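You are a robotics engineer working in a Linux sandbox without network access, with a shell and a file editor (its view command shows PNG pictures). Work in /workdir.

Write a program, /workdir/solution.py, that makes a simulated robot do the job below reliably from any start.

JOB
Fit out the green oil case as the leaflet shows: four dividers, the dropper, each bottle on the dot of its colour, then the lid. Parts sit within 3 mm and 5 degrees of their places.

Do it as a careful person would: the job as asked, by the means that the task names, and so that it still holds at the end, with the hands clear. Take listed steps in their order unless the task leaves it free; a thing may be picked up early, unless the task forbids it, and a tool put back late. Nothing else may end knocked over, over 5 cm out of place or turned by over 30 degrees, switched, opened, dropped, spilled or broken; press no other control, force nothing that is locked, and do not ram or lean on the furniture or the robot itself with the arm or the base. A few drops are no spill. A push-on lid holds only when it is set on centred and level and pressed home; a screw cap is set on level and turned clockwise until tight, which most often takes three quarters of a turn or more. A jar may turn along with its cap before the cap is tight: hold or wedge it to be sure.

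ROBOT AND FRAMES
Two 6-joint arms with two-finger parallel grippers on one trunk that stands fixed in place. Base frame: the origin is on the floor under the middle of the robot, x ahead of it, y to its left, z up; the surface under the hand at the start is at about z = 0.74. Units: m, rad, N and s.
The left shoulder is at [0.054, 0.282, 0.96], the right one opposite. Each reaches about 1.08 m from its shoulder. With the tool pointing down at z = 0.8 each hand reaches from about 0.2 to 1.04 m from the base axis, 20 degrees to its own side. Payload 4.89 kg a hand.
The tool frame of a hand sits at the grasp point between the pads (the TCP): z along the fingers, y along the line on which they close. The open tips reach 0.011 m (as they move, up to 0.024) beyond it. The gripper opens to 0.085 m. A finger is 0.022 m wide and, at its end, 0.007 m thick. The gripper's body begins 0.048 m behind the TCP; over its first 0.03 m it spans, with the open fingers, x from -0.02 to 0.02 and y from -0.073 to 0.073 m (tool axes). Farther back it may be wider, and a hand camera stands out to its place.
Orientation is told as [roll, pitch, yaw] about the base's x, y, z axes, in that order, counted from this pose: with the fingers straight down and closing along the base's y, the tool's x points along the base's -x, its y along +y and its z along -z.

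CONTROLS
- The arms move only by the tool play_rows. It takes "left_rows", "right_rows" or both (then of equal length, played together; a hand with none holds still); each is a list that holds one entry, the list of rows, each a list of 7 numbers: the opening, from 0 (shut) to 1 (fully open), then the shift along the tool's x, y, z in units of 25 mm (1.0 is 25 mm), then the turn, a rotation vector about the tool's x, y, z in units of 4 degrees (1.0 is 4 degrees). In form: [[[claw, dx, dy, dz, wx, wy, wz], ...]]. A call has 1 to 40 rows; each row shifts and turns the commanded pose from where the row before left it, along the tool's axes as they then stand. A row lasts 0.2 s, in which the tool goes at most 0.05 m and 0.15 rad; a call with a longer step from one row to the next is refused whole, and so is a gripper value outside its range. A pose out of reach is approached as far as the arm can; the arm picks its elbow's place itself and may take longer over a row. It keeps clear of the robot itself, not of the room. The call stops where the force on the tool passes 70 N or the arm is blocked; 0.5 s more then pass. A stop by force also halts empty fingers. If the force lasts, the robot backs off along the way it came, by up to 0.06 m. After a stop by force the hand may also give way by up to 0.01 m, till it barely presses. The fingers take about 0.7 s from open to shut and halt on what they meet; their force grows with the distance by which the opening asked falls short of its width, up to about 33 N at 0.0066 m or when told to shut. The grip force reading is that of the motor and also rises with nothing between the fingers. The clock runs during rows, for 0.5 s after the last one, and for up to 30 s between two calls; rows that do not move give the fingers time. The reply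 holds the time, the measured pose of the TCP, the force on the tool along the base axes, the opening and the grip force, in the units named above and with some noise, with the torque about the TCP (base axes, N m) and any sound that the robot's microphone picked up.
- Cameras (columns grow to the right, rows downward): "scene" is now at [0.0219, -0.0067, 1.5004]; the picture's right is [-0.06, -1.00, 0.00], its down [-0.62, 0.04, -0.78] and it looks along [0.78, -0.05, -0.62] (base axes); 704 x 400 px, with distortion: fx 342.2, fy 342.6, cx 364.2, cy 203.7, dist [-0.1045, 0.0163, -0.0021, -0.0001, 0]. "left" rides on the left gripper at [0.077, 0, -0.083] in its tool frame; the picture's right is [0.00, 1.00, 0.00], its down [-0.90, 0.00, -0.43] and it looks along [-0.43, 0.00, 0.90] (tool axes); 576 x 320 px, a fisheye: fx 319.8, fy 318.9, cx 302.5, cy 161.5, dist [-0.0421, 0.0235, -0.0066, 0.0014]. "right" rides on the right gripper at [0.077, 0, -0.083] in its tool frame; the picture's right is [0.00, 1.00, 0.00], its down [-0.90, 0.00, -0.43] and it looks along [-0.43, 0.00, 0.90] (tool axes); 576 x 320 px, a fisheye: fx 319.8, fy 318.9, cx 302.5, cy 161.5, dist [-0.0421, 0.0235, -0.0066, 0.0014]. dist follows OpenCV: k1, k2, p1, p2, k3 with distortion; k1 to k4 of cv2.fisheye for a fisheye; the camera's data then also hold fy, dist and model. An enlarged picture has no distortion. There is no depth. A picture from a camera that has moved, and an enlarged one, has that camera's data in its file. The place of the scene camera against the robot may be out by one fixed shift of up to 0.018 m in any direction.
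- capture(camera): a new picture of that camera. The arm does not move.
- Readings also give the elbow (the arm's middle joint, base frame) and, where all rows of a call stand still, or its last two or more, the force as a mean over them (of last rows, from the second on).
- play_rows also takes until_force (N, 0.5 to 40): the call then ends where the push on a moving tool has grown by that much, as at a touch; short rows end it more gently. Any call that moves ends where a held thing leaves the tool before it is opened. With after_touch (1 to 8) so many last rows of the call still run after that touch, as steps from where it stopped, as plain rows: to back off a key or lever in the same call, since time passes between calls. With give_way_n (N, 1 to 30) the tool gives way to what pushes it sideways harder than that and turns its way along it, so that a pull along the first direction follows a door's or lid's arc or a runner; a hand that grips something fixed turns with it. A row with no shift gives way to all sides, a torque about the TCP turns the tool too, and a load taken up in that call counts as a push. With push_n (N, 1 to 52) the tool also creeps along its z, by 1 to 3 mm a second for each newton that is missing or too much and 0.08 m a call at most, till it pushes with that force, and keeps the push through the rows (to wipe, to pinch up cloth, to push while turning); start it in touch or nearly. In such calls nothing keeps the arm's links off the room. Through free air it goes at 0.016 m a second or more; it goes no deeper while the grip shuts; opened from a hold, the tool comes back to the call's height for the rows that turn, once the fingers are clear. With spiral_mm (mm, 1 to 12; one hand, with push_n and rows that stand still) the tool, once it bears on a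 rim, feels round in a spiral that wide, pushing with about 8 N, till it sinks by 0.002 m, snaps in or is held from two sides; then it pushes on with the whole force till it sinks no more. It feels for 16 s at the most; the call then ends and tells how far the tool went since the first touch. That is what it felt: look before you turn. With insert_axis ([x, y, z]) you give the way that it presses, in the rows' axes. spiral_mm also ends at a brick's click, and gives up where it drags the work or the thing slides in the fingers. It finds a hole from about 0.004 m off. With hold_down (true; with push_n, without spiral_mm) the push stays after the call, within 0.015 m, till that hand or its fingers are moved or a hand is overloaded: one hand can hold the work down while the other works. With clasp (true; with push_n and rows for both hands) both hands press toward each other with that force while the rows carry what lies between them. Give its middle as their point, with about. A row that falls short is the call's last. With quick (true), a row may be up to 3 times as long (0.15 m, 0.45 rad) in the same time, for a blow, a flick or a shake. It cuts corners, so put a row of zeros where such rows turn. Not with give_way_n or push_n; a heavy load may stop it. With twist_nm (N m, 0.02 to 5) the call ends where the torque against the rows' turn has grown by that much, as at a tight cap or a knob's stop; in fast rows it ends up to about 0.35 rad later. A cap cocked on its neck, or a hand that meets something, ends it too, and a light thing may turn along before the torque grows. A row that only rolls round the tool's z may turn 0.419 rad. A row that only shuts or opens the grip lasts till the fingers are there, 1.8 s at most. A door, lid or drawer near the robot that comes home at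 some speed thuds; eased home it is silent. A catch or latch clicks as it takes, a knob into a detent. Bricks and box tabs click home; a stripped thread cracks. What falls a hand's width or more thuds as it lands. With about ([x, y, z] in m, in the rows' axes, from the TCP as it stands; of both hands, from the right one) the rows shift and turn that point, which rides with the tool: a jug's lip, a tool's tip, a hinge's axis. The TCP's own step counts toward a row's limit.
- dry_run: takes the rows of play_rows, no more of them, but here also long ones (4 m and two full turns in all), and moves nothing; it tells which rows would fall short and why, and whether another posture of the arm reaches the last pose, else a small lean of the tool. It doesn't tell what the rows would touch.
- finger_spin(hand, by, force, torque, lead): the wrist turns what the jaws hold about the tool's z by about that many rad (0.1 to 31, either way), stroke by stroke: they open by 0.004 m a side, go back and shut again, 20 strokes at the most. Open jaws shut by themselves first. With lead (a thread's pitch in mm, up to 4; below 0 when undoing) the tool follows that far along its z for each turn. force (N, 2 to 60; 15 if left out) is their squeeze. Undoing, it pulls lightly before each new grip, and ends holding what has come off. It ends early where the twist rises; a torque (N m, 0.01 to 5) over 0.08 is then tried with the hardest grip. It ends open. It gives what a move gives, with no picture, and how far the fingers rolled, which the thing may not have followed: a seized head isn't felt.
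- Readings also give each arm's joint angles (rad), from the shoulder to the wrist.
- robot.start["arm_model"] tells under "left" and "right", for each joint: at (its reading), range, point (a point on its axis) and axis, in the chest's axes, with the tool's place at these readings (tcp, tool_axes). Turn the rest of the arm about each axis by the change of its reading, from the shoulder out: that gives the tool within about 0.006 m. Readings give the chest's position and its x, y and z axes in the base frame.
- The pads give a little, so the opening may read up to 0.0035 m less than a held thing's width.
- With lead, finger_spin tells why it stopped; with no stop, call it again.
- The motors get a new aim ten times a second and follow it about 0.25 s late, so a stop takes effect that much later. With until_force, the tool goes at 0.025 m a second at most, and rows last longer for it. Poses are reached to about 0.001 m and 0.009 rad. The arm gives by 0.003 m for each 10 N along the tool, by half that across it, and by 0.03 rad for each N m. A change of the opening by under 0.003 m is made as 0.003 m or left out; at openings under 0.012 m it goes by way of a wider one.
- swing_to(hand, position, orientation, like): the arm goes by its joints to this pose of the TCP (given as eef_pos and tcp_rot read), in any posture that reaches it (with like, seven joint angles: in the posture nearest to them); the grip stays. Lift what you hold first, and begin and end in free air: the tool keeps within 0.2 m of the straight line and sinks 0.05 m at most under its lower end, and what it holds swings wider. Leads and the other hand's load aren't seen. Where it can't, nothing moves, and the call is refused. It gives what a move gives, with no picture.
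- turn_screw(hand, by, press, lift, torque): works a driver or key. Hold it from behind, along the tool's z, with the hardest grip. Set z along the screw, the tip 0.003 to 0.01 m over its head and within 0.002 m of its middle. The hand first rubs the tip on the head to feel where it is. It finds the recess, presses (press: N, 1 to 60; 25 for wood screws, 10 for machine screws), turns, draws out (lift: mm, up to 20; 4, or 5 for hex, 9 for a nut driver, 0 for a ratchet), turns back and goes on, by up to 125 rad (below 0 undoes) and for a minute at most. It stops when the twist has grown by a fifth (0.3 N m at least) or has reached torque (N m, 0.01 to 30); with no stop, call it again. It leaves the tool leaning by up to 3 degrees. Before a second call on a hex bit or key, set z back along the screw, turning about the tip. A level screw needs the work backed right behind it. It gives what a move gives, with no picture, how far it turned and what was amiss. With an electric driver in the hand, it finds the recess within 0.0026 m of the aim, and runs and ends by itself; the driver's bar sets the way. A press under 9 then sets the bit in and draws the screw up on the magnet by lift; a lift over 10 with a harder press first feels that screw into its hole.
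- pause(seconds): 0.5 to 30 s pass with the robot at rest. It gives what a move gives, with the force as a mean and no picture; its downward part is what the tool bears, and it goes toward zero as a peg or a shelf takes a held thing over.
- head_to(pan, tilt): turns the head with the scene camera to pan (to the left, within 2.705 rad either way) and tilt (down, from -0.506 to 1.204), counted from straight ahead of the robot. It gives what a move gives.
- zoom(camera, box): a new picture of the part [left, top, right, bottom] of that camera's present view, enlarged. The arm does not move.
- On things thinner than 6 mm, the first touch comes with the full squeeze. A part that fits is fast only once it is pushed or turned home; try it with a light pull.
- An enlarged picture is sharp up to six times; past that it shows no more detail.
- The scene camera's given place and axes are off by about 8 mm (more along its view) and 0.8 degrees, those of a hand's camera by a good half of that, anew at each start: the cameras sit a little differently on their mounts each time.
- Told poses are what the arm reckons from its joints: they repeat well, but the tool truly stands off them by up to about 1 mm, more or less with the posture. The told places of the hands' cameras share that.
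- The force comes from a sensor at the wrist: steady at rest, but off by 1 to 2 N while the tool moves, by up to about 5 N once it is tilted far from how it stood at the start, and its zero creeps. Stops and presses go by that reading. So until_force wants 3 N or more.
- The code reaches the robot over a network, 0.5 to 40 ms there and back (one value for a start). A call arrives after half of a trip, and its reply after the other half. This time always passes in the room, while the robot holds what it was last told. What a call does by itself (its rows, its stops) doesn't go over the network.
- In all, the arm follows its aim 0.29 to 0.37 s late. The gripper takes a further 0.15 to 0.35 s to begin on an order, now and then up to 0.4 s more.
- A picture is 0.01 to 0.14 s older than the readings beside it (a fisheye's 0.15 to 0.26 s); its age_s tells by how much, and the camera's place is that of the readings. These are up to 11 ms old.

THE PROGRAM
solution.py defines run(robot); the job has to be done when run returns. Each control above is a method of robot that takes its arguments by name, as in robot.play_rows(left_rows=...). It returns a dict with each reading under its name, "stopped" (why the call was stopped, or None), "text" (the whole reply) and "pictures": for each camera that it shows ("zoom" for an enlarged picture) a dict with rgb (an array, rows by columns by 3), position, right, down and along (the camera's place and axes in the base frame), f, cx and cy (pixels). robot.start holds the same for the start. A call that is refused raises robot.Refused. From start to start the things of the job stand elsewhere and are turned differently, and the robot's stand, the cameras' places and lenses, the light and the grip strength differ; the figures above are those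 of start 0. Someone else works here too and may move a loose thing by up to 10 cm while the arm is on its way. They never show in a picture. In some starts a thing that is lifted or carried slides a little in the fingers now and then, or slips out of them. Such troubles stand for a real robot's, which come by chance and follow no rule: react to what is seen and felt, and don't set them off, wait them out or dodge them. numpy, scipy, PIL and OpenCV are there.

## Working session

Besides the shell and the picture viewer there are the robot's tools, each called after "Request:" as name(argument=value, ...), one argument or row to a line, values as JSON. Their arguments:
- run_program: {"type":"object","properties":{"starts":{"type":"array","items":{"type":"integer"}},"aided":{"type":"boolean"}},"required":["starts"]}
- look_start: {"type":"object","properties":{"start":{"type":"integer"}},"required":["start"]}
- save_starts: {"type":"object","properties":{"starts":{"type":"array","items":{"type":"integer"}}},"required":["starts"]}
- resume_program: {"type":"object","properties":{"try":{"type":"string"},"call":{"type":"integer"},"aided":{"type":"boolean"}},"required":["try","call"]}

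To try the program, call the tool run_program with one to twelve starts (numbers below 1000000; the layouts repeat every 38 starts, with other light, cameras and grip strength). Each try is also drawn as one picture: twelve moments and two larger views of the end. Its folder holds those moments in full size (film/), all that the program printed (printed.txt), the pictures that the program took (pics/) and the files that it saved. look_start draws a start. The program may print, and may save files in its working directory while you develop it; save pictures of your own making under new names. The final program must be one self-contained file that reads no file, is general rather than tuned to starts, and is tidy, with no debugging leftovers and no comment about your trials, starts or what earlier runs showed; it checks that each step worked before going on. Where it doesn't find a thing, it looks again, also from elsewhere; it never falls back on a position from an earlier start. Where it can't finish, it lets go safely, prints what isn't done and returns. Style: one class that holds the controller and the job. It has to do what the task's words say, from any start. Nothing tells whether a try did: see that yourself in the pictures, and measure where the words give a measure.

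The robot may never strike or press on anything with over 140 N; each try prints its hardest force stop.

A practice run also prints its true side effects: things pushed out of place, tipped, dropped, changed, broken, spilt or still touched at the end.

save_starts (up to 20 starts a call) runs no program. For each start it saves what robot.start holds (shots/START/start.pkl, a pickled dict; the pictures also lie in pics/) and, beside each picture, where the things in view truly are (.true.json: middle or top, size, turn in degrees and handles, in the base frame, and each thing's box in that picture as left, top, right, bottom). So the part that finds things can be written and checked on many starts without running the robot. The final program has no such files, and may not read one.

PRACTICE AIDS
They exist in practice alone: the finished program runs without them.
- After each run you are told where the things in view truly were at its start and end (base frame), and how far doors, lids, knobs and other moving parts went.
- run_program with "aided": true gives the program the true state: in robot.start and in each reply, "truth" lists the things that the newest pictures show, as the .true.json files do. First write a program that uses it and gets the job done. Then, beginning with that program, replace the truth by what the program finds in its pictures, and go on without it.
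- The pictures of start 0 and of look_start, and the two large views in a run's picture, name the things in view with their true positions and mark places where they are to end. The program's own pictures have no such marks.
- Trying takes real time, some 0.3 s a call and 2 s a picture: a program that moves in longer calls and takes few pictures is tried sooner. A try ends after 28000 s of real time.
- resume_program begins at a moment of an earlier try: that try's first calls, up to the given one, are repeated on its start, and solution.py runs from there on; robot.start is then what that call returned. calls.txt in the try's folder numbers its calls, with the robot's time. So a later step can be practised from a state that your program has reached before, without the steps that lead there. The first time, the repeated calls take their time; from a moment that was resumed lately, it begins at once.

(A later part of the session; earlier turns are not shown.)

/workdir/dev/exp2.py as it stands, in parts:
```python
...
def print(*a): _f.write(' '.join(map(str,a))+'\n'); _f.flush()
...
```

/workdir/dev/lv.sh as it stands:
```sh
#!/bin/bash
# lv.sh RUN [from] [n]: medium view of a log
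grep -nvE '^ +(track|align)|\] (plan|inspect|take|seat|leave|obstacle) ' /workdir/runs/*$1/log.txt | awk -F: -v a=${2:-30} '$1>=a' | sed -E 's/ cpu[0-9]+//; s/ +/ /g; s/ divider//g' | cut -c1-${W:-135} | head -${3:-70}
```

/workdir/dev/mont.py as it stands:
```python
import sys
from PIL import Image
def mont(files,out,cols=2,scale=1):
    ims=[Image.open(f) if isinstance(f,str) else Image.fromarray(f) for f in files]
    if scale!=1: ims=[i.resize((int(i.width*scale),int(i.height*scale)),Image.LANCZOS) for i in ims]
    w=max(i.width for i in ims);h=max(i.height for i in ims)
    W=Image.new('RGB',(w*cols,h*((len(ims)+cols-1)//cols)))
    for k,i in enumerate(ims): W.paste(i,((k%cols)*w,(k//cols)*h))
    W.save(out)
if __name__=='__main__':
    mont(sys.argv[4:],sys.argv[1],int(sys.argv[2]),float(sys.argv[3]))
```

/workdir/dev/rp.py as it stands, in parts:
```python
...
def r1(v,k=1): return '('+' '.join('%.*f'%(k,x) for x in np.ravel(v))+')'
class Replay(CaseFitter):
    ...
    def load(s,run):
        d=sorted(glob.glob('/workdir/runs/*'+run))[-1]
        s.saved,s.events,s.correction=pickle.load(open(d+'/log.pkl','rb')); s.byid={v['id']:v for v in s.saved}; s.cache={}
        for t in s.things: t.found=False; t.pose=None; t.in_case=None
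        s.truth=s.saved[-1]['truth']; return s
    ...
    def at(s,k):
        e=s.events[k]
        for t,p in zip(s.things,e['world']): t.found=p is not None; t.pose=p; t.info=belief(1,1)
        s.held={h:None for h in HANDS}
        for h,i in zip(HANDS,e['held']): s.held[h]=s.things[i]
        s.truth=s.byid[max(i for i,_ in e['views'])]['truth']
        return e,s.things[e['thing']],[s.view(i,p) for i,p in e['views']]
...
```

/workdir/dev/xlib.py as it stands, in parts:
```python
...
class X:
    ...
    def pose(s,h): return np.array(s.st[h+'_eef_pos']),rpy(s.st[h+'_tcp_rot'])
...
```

```bash
cd /workdir; grep -n 'push\|no way\|DROP' runs/023_start12/log.txt | head -14 | cut -c1-100; dev/lv.sh 023_start12 45 60 | cut -c1-125
```

```text
52:   DROP pale divider 0.65
90:   DROP pale divider 0.0
127: [177 t353 cpu62] push pale divider
128:   TROUBLE 177 there is no way to take the pale divider
137: [183 t367 cpu65] push pale divider
138:   TROUBLE 183 there is no way to take the pale divider
147: [189 t381 cpu69] push pale divider
158: [199 t408 cpu73] push pale divider
167: [211 t444 cpu77] push pale divider
176: [224 t480 cpu83] push pale divider
185: [234 t509 cpu90] push pale divider
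285:   DROP blue bottle 0.65
367:   DROP yellow bottle 0.0
414:   DROP green bottle 0.35
47: move cost 44 seat
49: way left cost 33+30 open 13 lean -0 w 3 q (-12 41 88 -0 0 77)
52: DROP pale 0.65
53: TROUBLE 86 the pale slipped out of the fingers
54:[86 t177] install pale
56: [86 t177] find pale
59: search pale #183 ok s0.84 c1.00 n600 e0.94 at(0.595 -0.002 0.770) err(-0.9 0.2 -1.7) tilt 90.0/90 dyaw -0.4
60: search pale #205 ok s0.81 c0.99 n926 e0.91 at(0.595 -0.002 0.771) err(-1.2 0.5 -0.8) tilt 89.6/90 dyaw -0.4
63: move cost 92 seat
65: way right cost 17+55 open 53 lean -0 w 30 q (20 37 101 -8 26 -71)
68: [106 t219] hand_over right
69: held #214 s0.87 c0.99 n432 slip (-0.1 0.9 -0.6) (-0.2 0.5 -0.3) at(0.621 -0.000 0.921) err(-1.2 1.6 -0.1) tilt 44.2/44 dy
70: held #219 s0.90 c0.99 n410 slip (0.3 -1.3 0.5) (-0.1 0.0 -0.2) at(0.620 -0.001 0.919) err(-0.9 1.2 -1.5) tilt 44.1/44 dya
73: held #228 s0.80 c0.97 n396 slip (-0.4 -1.2 0.2) (-0.2 -0.2 -0.0) at(0.601 -0.036 0.840) err(-1.2 0.1 -0.5) tilt 0.3/0 dya
75: touch -0.5 (-0.3 0.8 1.6)
77: check #230 pale SEATED s0.92 c0.86 n375 off (-0.4 -0.1 -0.1) 0.2deg at(0.602 -0.034 0.761) err(-1.3 0.8 -0.1) tilt 0.1/0 
78:[131 t259] install pale
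80: search pale #233 ok s0.86 c0.99 n506 e0.78 at(0.728 0.153 0.761) err(-0.6 -0.1 -2.1) tilt 0.2/0 dyaw 0.2
85: move cost 89 seat
87: way left cost 78+30 open 13 lean -0 w 3 q (-11 44 83 0 0 78)
90: DROP pale 0.0
91: TROUBLE 144 the pale slipped out of the fingers
92:[144 t284] install pale
94: [144 t284] find pale
98: search pale #249 ok s0.61 c1.00 n613 e0.90 at(0.750 0.151 0.763) err(0.4 0.4 0.2) tilt 9.2/19 dyaw -0.1
99: search pale #268 ok s0.82 c0.99 n650 e0.90 at(0.749 0.151 0.762) err(-1.5 0.4 -1.2) tilt 18.6/19 dyaw 0.2
107: search dark #275 ok s0.86 c0.96 n507 e0.77 at(0.782 0.154 0.762) err(-1.1 -0.1 -1.3) tilt 0.5/0 dyaw 0.2
112: move cost 80 to(0.588 0.342 0.755) tilt 0
114: way left cost 78+30 open 13 lean -0 w 3 q (-10 49 72 -0 0 78)
118: touch -1.9 (0.3 -0.4 0.8)
119:[171 t343] install pale
121: search pale #290 ok s0.82 c1.00 n866 e0.87 at(0.748 0.151 0.762) err(-1.0 0.5 -1.3) tilt 18.6/19 dyaw 0.1
127: [177 t353] push pale
128: TROUBLE 177 there is no way to take the pale
129:[177 t353] install pale
131: search pale #304 ok s0.78 c0.99 n793 e0.87 at(0.748 0.152 0.762) err(-1.2 0.5 -1.1) tilt 18.7/19 dyaw 0.1
137: [183 t367] push pale
138: TROUBLE 183 there is no way to take the pale
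139:[183 t367] install pale
141: search pale #313 ok s0.81 c0.99 n960 e0.89 at(0.748 0.151 0.761) err(-1.0 0.4 -1.5) tilt 18.6/19 dyaw 0.1
147: [189 t381] push pale
148:[193 t398] install pale
150: search pale #326 ok s0.82 c0.99 n1014 e0.85 at(0.746 0.168 0.761) err(-1.5 0.5 -1.7) tilt 18.9/19 dyaw -0.5
154: search rack #340 ok s0.68 c0.99 n536 at(0.818 0.167 0.740)
158: [199 t408] push pale
159:[204 t429] install pale
161: search pale #347 ok s0.87 c0.98 n782 e0.85 at(0.741 0.133 0.759) err(-1.4 0.4 -1.5) tilt 38.1/38 dyaw -0.1
167: [211 t444] push pale
168:[217 t465] install pale
170: search pale #369 ok s0.80 c0.99 n777 e0.88 at(0.744 0.125 0.761) err(-0.9 0.7 -1.3) tilt 30.4/31 dyaw -0.5
176: [224 t480] push pale
177:[228 t496] install pale
179: search pale #378 ok s0.80 c0.99 n729 e0.92 at(0.744 0.124 0.760) err(-0.6 0.1 -0.6) tilt 34.0/34 dyaw -0.4
185: [234 t509] push pale
186:[240 t533] install pale
188: search pale #401 ok s0.81 c0.99 n896 e0.88 at(0.744 0.123 0.760) err(-0.5 0.3 -1.1) tilt 35.0/35 dyaw -0.2
192: move cost 297 seat
194: way left cost 209+68 open 16 lean -0 w 10 q (-16 50 72 0 0 72)
199: held #414 s0.81 c0.98 n426 slip (-0.1 -0.7 -1.9) (0.1 -0.4 -0.1) at(0.565 -0.049 0.843) err(-1.4 -0.0 -1.4) tilt 0.8/1 d
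201: touch -1.3 (-0.4 -0.5 1.2)
```

```bash
cd /workdir; grep -n -B6 -A3 'track case #671' runs/023_start24/log.txt | cut -c1-140;  grep -n -B6 -A3 'track case #1039' runs/023_start37/log.txt | cut -c1-140; for r in 37 24 20 34; do grep -B5 'did not get hold' runs/023_start$r/log.txt | cut -c1-140; done
```

```text
432-   way left cost 2+30 open 40 lean -0 w 22 q (7 65 35 0 -0 1)
433-   track lid #669 ok s0.88 c0.99 n202 at(0.939 0.387 0.779) err(-1.4 0.2 -1.3) tilt 0.3/0 dyaw 0.3
434-   align (0.3 0.4 0.0) (-0.4 0.1 0.3) x2 (0.3 0.2 0.0) (0.1 0.2 -0.2)
435-   DROP lid 1.0
436-   TROUBLE 595 the lid slipped out of the fingers
437-[595 t1127 cpu134] find lid
438:   track case #671 BAD s0.36 c0.57 n1320 at(0.624 0.003 0.764) err(-0.4 1.0 -0.1) tilt 0.1/0 dyaw 0.0
439-   track tray #672 ok s0.92 c1.00 n113 at(0.865 -0.244 0.738)
440-   search case: none
441-   search lid #691 ok s0.73 c0.98 n523 at(0.579 -0.011 0.815) err(-0.7 0.7 -1.0) tilt 17.8/18 dyaw 0.0
605-   way left cost 4+30 open 40 lean -0 w 22 q (7 61 45 -0 0 27)
606-   track lid #1037 ok s0.91 c0.85 n204 at(0.919 0.393 0.778) err(1.0 -0.5 -1.9) tilt 0.1/0 dyaw -0.4
607-   align (-0.4 -1.1 0.0) (0.0 -0.1 0.0) x2 (-0.5 -0.1 0.2) (-0.1 -0.0 0.0)
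608-   DROP lid 1.0
609-   TROUBLE 825 the lid slipped out of the fingers
610-[825 t1654 cpu235] find lid
611:   track case #1039 BAD s0.32 c0.49 n1293 at(0.608 0.019 0.763) err(0.8 -0.4 -0.5) tilt 0.1/0 dyaw -0.3
612-   track tray #1040 ok s0.88 c0.99 n315 at(0.816 -0.196 0.738)
613-   search case: none
614-   search lid #1059 ok s0.43 c0.86 n446 at(0.625 -0.021 0.779) err(4.0 -4.0 -36.0) !! tilt 0.4/18 dyaw -0.3
   way right cost 24+50 open 38 lean -30 w 20 q (-24 74 37 29 54 47)
   track orange bottle #701 ok s0.89 c0.91 n235 at(0.924 -0.406 0.753) err(-0.4 1.3 0.0) tilt 88.8/90
   touch 10.8 (-0.7 -0.1 3.7)
   align (1.0 -1.1 0.0) (-0.8 0.3 -0.1) x1 (-0.3 -0.2 0.3) (-0.2 -0.2 -0.1)
   touch 25.8 (-1.3 0.8 4.5)
   TROUBLE 532 the fingers did not get hold of the orange bottle
--
 [538 t1082 cpu172] take orange bottle 
   way right cost 28+34 open 38 lean 37 w 20 q (-23 72 38 23 49 -125)
   track orange bottle #718 ok s0.83 c0.73 n207 at(0.923 -0.407 0.752) err(-0.5 0.1 -0.5) tilt 89.7/90
   align (0.0 -0.0 0.0) (-0.4 -0.1 -0.2) x2 (0.1 -0.4 0.1) (0.0 0.0 -0.2)
   touch 16.3 (-1.8 1.0 5.8)
   TROUBLE 546 the fingers did not get hold of the orange bottle
   move cost 126 to(0.615 0.261 0.749) tilt 94
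 [291 t559 cpu84] take dropper 
   way left cost 16+52 open 31 lean -90 w 13 q (-28 61 55 -6 -2 104)
   track dropper #424 ok s0.75 c1.00 n174 at(0.754 -0.091 0.748) err(-0.7 1.1 -0.0) tilt 0.2/65
   align (-0.4 0.3 0.0) (-0.3 0.1 0.1) x1 (-0.4 0.3 0.1) (-0.3 0.1 0.1)
   TROUBLE 301 the fingers did not get hold of the dropper
   move cost 102 seat
 [94 t192 cpu45] take pale divider 
   way right cost 15+67 open 53 lean -0 w 30 q (25 43 80 13 -15 -48)
   track pale divider #208 ok s0.90 c1.00 n278 e0.92 at(0.644 -0.032 0.766) err(-0.6 -0.9 -0.4) tilt 87.7/88 dyaw 0.5
   align (0.3 0.3 0.0) (-0.3 -0.3 0.2) x2 (-0.5 0.3 0.3) (0.1 0.1 -0.3)
   TROUBLE 105 the fingers did not get hold of the pale divider
   move cost 42 to(0.623 -0.007 0.740) tilt 0
 [55 t107 cpu40] take case 
   way right cost 5+60 open 25 lean -0 w 7 q (13 67 37 -0 0 -24)
   track case #168 ok s0.84 c0.98 n753 at(0.843 -0.046 0.764) err(1.4 -0.4 -0.1) tilt 0.0/0 dyaw -0.1
   align (-0.6 0.1 0.0) (0.0 0.2 0.2) x1 (-0.7 0.1 -0.1) (0.0 0.2 0.2)
   TROUBLE 64 the fingers did not get hold of the case
```

```bash
cd /workdir; for r in 24 20 34; do grep -A8 'did not get hold' runs/023_start$r/log.txt | grep 'search' | head -2| cut -c1-120; done; grep -B22 -A12 'TROUBLE 532' runs/023_start37/log.txt | grep -v align | cut -c1-130;  grep -A14 'TROUBLE 546' runs/023_start37/log.txt | grep -v align | cut -c1-130; cat dev/vw.py; sed -n 1,114p dev/src/b_models.py | grep -n 'def rack_parts' -A16
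```

```text
   search dropper #429 ok s0.68 c0.99 n512 at(0.754 -0.092 0.748) err(0.4 -0.6 -0.0) tilt 1.0/63
   search pale divider #219 ok s0.86 c1.00 n651 e1.00 at(0.656 -0.024 0.747) err(-0.3 -0.5 -0.4) tilt 90.3/90 dyaw 0.3
   search case #225 ok s0.81 c0.83 n2300 at(0.635 -0.006 0.764) err(0.1 -0.0 0.1) tilt 0.1/0 dyaw 0.5
   search case #171 ok s0.77 c0.75 n1639 at(0.912 -0.070 0.764) err(0.7 -1.6 -0.1) tilt 0.1/0 dyaw -0.5
   search case #181 ok s0.80 c0.81 n1731 at(0.912 -0.069 0.764) err(0.9 -0.9 -0.2) tilt 0.1/0 dyaw -0.4
   move cost 51 seat
 [504 t1011 cpu158] take orange bottle 
   way right cost 22+34 open 38 lean 53 w 20 q (-18 71 35 14 34 -114)
   track orange bottle #664 ok s0.88 c0.90 n219 at(0.926 -0.385 0.753) err(-0.9 -0.1 0.6) tilt 89.5/90
   DROP orange bottle 0.0
   TROUBLE 515 the orange bottle slipped out of the fingers
[515 t1032 cpu158] install orange bottle
 [515 t1032 cpu158] inspect orange bottle
  [515 t1032 cpu158] find orange bottle
   track tray #667 ok s0.52 c1.00 n300 at(0.815 -0.195 0.739)
   search orange bottle #674 ok s0.83 c0.91 n470 at(0.924 -0.406 0.753) err(-0.0 0.9 -0.0) tilt 89.4/90
   search orange bottle #685 ok s0.87 c0.88 n716 at(0.924 -0.406 0.753) err(-0.2 1.2 0.0) tilt 89.0/90
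   track tray #700 ok s0.67 c1.00 n122 at(0.814 -0.197 0.739)
 [525 t1055 cpu166] plan orange bottle
   move cost 70 seat
 [525 t1055 cpu167] take orange bottle 
   way right cost 24+50 open 38 lean -30 w 20 q (-24 74 37 29 54 47)
   track orange bottle #701 ok s0.89 c0.91 n235 at(0.924 -0.406 0.753) err(-0.4 1.3 0.0) tilt 88.8/90
   touch 10.8 (-0.7 -0.1 3.7)
   touch 25.8 (-1.3 0.8 4.5)
   TROUBLE 532 the fingers did not get hold of the orange bottle
[532 t1073 cpu167] install orange bottle
 [532 t1073 cpu167] inspect orange bottle
   search orange bottle #709 ok s0.88 c0.89 n710 at(0.924 -0.406 0.753) err(-0.1 1.2 0.0) tilt 89.2/90
   track tray #717 ok s0.59 c1.00 n126 at(0.816 -0.196 0.739)
 [538 t1082 cpu172] plan orange bottle
   move cost 50 seat
 [538 t1082 cpu172] take orange bottle 
   way right cost 28+34 open 38 lean 37 w 20 q (-23 72 38 23 49 -125)
   track orange bottle #718 ok s0.83 c0.73 n207 at(0.923 -0.407 0.752) err(-0.5 0.1 -0.5) tilt 89.7/90
   touch 16.3 (-1.8 1.0 5.8)
   TROUBLE 546 the fingers did not get hold of the orange bottle
   TROUBLE 546 the fingers did not get hold of the orange bottle
[546 t1100 cpu172] install orange bottle
 [546 t1100 cpu172] inspect orange bottle
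   search orange bottle #727 ok s0.86 c0.89 n715 at(0.924 -0.406 0.753) err(-0.2 1.1 0.1) tilt 89.1/90
   track tray #734 ok s0.72 c1.00 n130 at(0.816 -0.197 0.739)
 [552 t1113 cpu177] plan orange bottle
   move cost 52 seat
 [552 t1113 cpu177] take orange bottle 
   way right cost 19+34 open 38 lean 60 w 20 q (-17 69 38 11 27 -109)
   track orange bottle #735 ok s0.90 c0.89 n222 at(0.924 -0.407 0.753) err(-0.3 -0.3 -0.1) tilt 89.4/90
 [561 t1132 cpu177] seat right 
   track case #736 ok s0.76 c0.61 n210 at(0.608 0.019 0.763) err(0.6 -0.0 -0.5) tilt 0.1/0 dyaw -0.2
   held #741 s0.83 c0.89 n287 slip (-1.2 0.2 1.8) (-0.0 -0.9 1.0) at(0.584 0.011 0.853) err(-0.2 0.6 -0.4) tilt 1.3/1
"""vw.py RUN id... : montage of logged views (or 'eK' for the views of event K)"""
from rp import *
s=Replay().load(sys.argv[1]); ids=[]
for a in sys.argv[2:]:
    ids+=[i for i,_ in s.events[int(a[1:])]['views']] if a[0]=='e' else [int(a)]
ims=[]
for i in ids:
    i=min(s.byid,key=lambda k:abs(k-i)); im=cv2.imdecode(s.byid[i]['png'],1); k=float(os.environ.get('S',480))/max(im.shape[:2])
    im=cv2.resize(im,None,fx=k,fy=k,interpolation=cv2.INTER_AREA); cv2.putText(im,'%d %s'%(i,s.byid[i]['camera']),(4,14),0,0.5,(255,255,0),1); ims.append(im)
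mont(ims,'/workdir/view/a.png',min(len(ims),int(os.environ.get('C',3))))
75:def rack_parts(filled=False):
76-    """The mat with the clips that hold the dividers."""
77-    clips = [box((x - 5.5, x + 5.5), (y - 7, y + 7), (8, 16)) for x in (-120, -93, -66, -39) for y in (-37, 37)]
78-    parts = [("mat", corners) for corners in [box((-128.5, 128.5), (-120, 120), (0, 8))] + clips]
79-    for slot, wood in zip(SLOTS * filled, ("pale", "pale", "dark", "dark")):
80-        parts += [(wood, carry(slot, corners * MM) / MM) for _, corners in divider_parts(wood)]
81-    return parts
82-
83-
84-def leaflet_parts():
85-    """The leaflet that leans back on its stand; it is known by its lowest row of drawings."""
86-    def sheet(outline, front=0):
87-        return np.array([(x, y, z) for y, z in outline for x in (front, 3)]) @ turn(Y * 30 * DEG).T + 5 * Z
88-    return [("paper", sheet(product((-210, 210), (0, 94)))), (None, sheet(product((-210, 210), (94, 300)))),
89-            ("print", sheet(product((-63, -137.7), (10, 78.7)), -0.3)),
90-            ("print", sheet([(120, 87), (63.7, 71.3), (63.7, 52.7), (82.7, 11), (139, 28), (139, 46.3)], -0.3)),
91-            (None, box((3, 150), (-210, 210), (0, 4)))]
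```

```bash
cd /workdir/dev; S=420 C=3 ./py vw.py 023_start37 e709 e701 e718 545; cat > t1.py <<'E'
from rp import *
s=Replay().load('023_start37'); e,t,vs=s.at(718)
for x in s.things:
    if x.found and norm(x.pose[:2,3]-t.pose[:2,3])<0.3: print(x.name,r1(x.pose[:3,3],3))
for x in s.truth:
    if norm(np.array(x['centre'][:2])-t.pose[:2,3])<0.3: print('T',x['name'],r1(x['centre'],3),x.get('size'))
print(s.byid[e['views'][0][0]]['tools']['right'].round(3))
E
./py t1.py; grep -n 'def gripper_parts' -A22 src/b_models.py
```

```text
tray (0.816 -0.196 0.739)
orange bottle (0.924 -0.406 0.753)
yellow bottle (0.977 -0.133 0.769)
white bottle (0.849 -0.160 0.777)
red bottle (0.762 -0.390 0.752)
T yellow bottle (0.978 -0.133 0.769) [0.025, 0.025, 0.059]
T orange bottle (0.924 -0.407 0.753) [0.025, 0.025, 0.059]
T red bottle (0.763 -0.390 0.753) [0.025, 0.025, 0.059]
T white bottle (0.850 -0.161 0.777) [0.025, 0.025, 0.059]
[[ 0.059 -0.997  0.056  0.922]
 [-0.608  0.008  0.794 -0.441]
 [-0.791 -0.081 -0.606  0.848]
 [ 0.     0.     0.     1.   ]]
94:def gripper_parts(width):
95-    """Fingers, linkage, body, camera and wrist in the tool's frame, at an opening in metres."""
96-    half, end = width / 2 / MM, fingertip(width) / MM
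97-    parts = [box((-37.5, 37.5), (-42.5, 42.5), (-64, -150)), drum((-150, 46), (-300, 58), sides=12),
98-             np.vstack([box((37, 86), (-24, 24), (-82, -125)), box((37, 100), (-24, 24), (-100, -125))])]
99-    for side in (1, -1):
100-        def level(reach, y0, y1, z):
101-            return box((-reach, reach), (side * y0, side * y1), (z,))
102-        parts += [np.vstack([level(11, half, half + 7, end), level(11, half, half + 7, end - 37.5)]),
103-                  np.vstack([level(7.5, half + 5, half + 11, end - 6), level(7.5, half + 5, half + 13, end - 10),
104-                             level(14, half + 2, half + 32, end - 48)]),
105-                  np.vstack([level(19.5, half + 1, half + 16, end - 38), level(19.5, half + 1, half + 32, end - 52),
106-                             level(19.5, 8, 63 + half / 5, -66), level(19.5, 8, 63 + half / 5, -95)])]
107-    return parts
108-
109-
110-def fingertip(width):
111-    """How far the tips reach beyond the TCP: the fingers swing on links as they close."""
112-    return np.sqrt(0.0575 ** 2 - (width / 2 - 0.0057) ** 2) - 0.033
113-
114-
```

View /workdir/view/a.png

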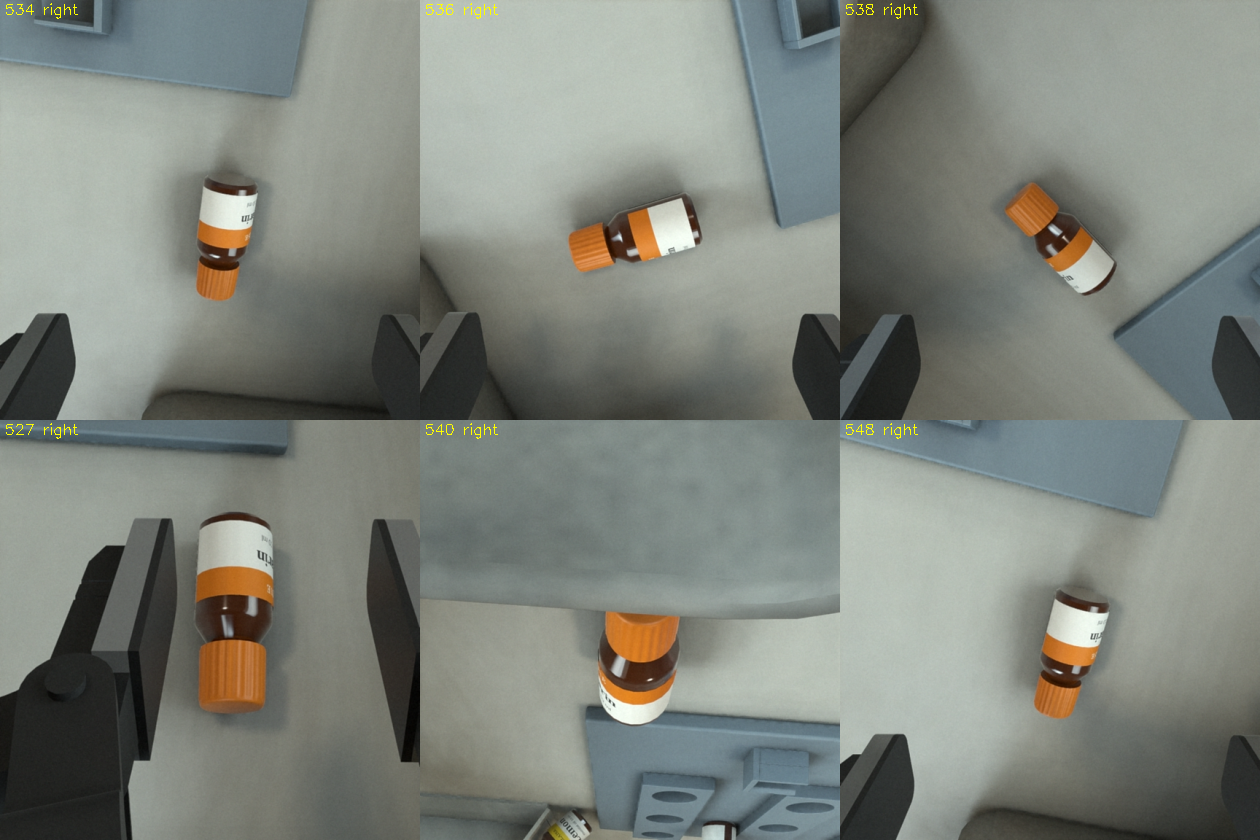

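```bash
cd /workdir; ls shots | tr '\n' ' '; ls shots/37 shots/37/pics 2>/dev/null; python3 - <<'E'
import glob,json,collections
c=collections.Counter()
for f in glob.glob('shots/*/pics/*scene*.true.json'):
    d=json.load(open(f)); d=d if isinstance(d,list) else d.get('things',d)
    for t in d: c[t['name']]+=1
print(c)
E
```

```text
0 1 10 11 12 13 14 15 16 17 18 19 2 20 21 22 23 24 25 26 27 28 29 3 30 31 32 33 34 35 36 37 4 5 6 7 8 9 shots/37:
pics
start.pkl

shots/37/pics:
000_left.json
000_left.png
000_left.true.json
000_right.json
000_right.png
000_right.true.json
000_scene.json
000_scene.png
000_scene.true.json
Counter({'pale divider': 76, 'dark divider': 76, 'oil case': 38, 'glass dropper': 38, 'lavender bottle': 38, 'eucalyptus bottle': 38, 'tea tree bottle': 38, 'peppermint bottle': 38, 'lemon bottle': 38, 'mandarin bottle': 38, 'clove bottle': 38, 'geranium bottle': 38, 'frankincense bottle': 38, 'oil case lid': 38})
```

```bash
cd /workdir/dev; cat > t2.py <<'E'
import cv2,glob,numpy as np
from mont import mont
ims=[]
for k in range(38):
    f=glob.glob('/workdir/shots/%d/pics/*scene.png'%k)
    if not f: print('no',k); continue
    im=cv2.imread(f[0])[40:300,60:660,::-1].copy(); im=cv2.resize(im,None,fx=0.62,fy=0.62,interpolation=cv2.INTER_AREA); cv2.putText(im,str(k),(4,16),0,0.6,(255,255,0),2); ims.append(im)
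mont(ims,'/workdir/view/a.png',4)
E
./py t2.py
```

```text
(no output)
```

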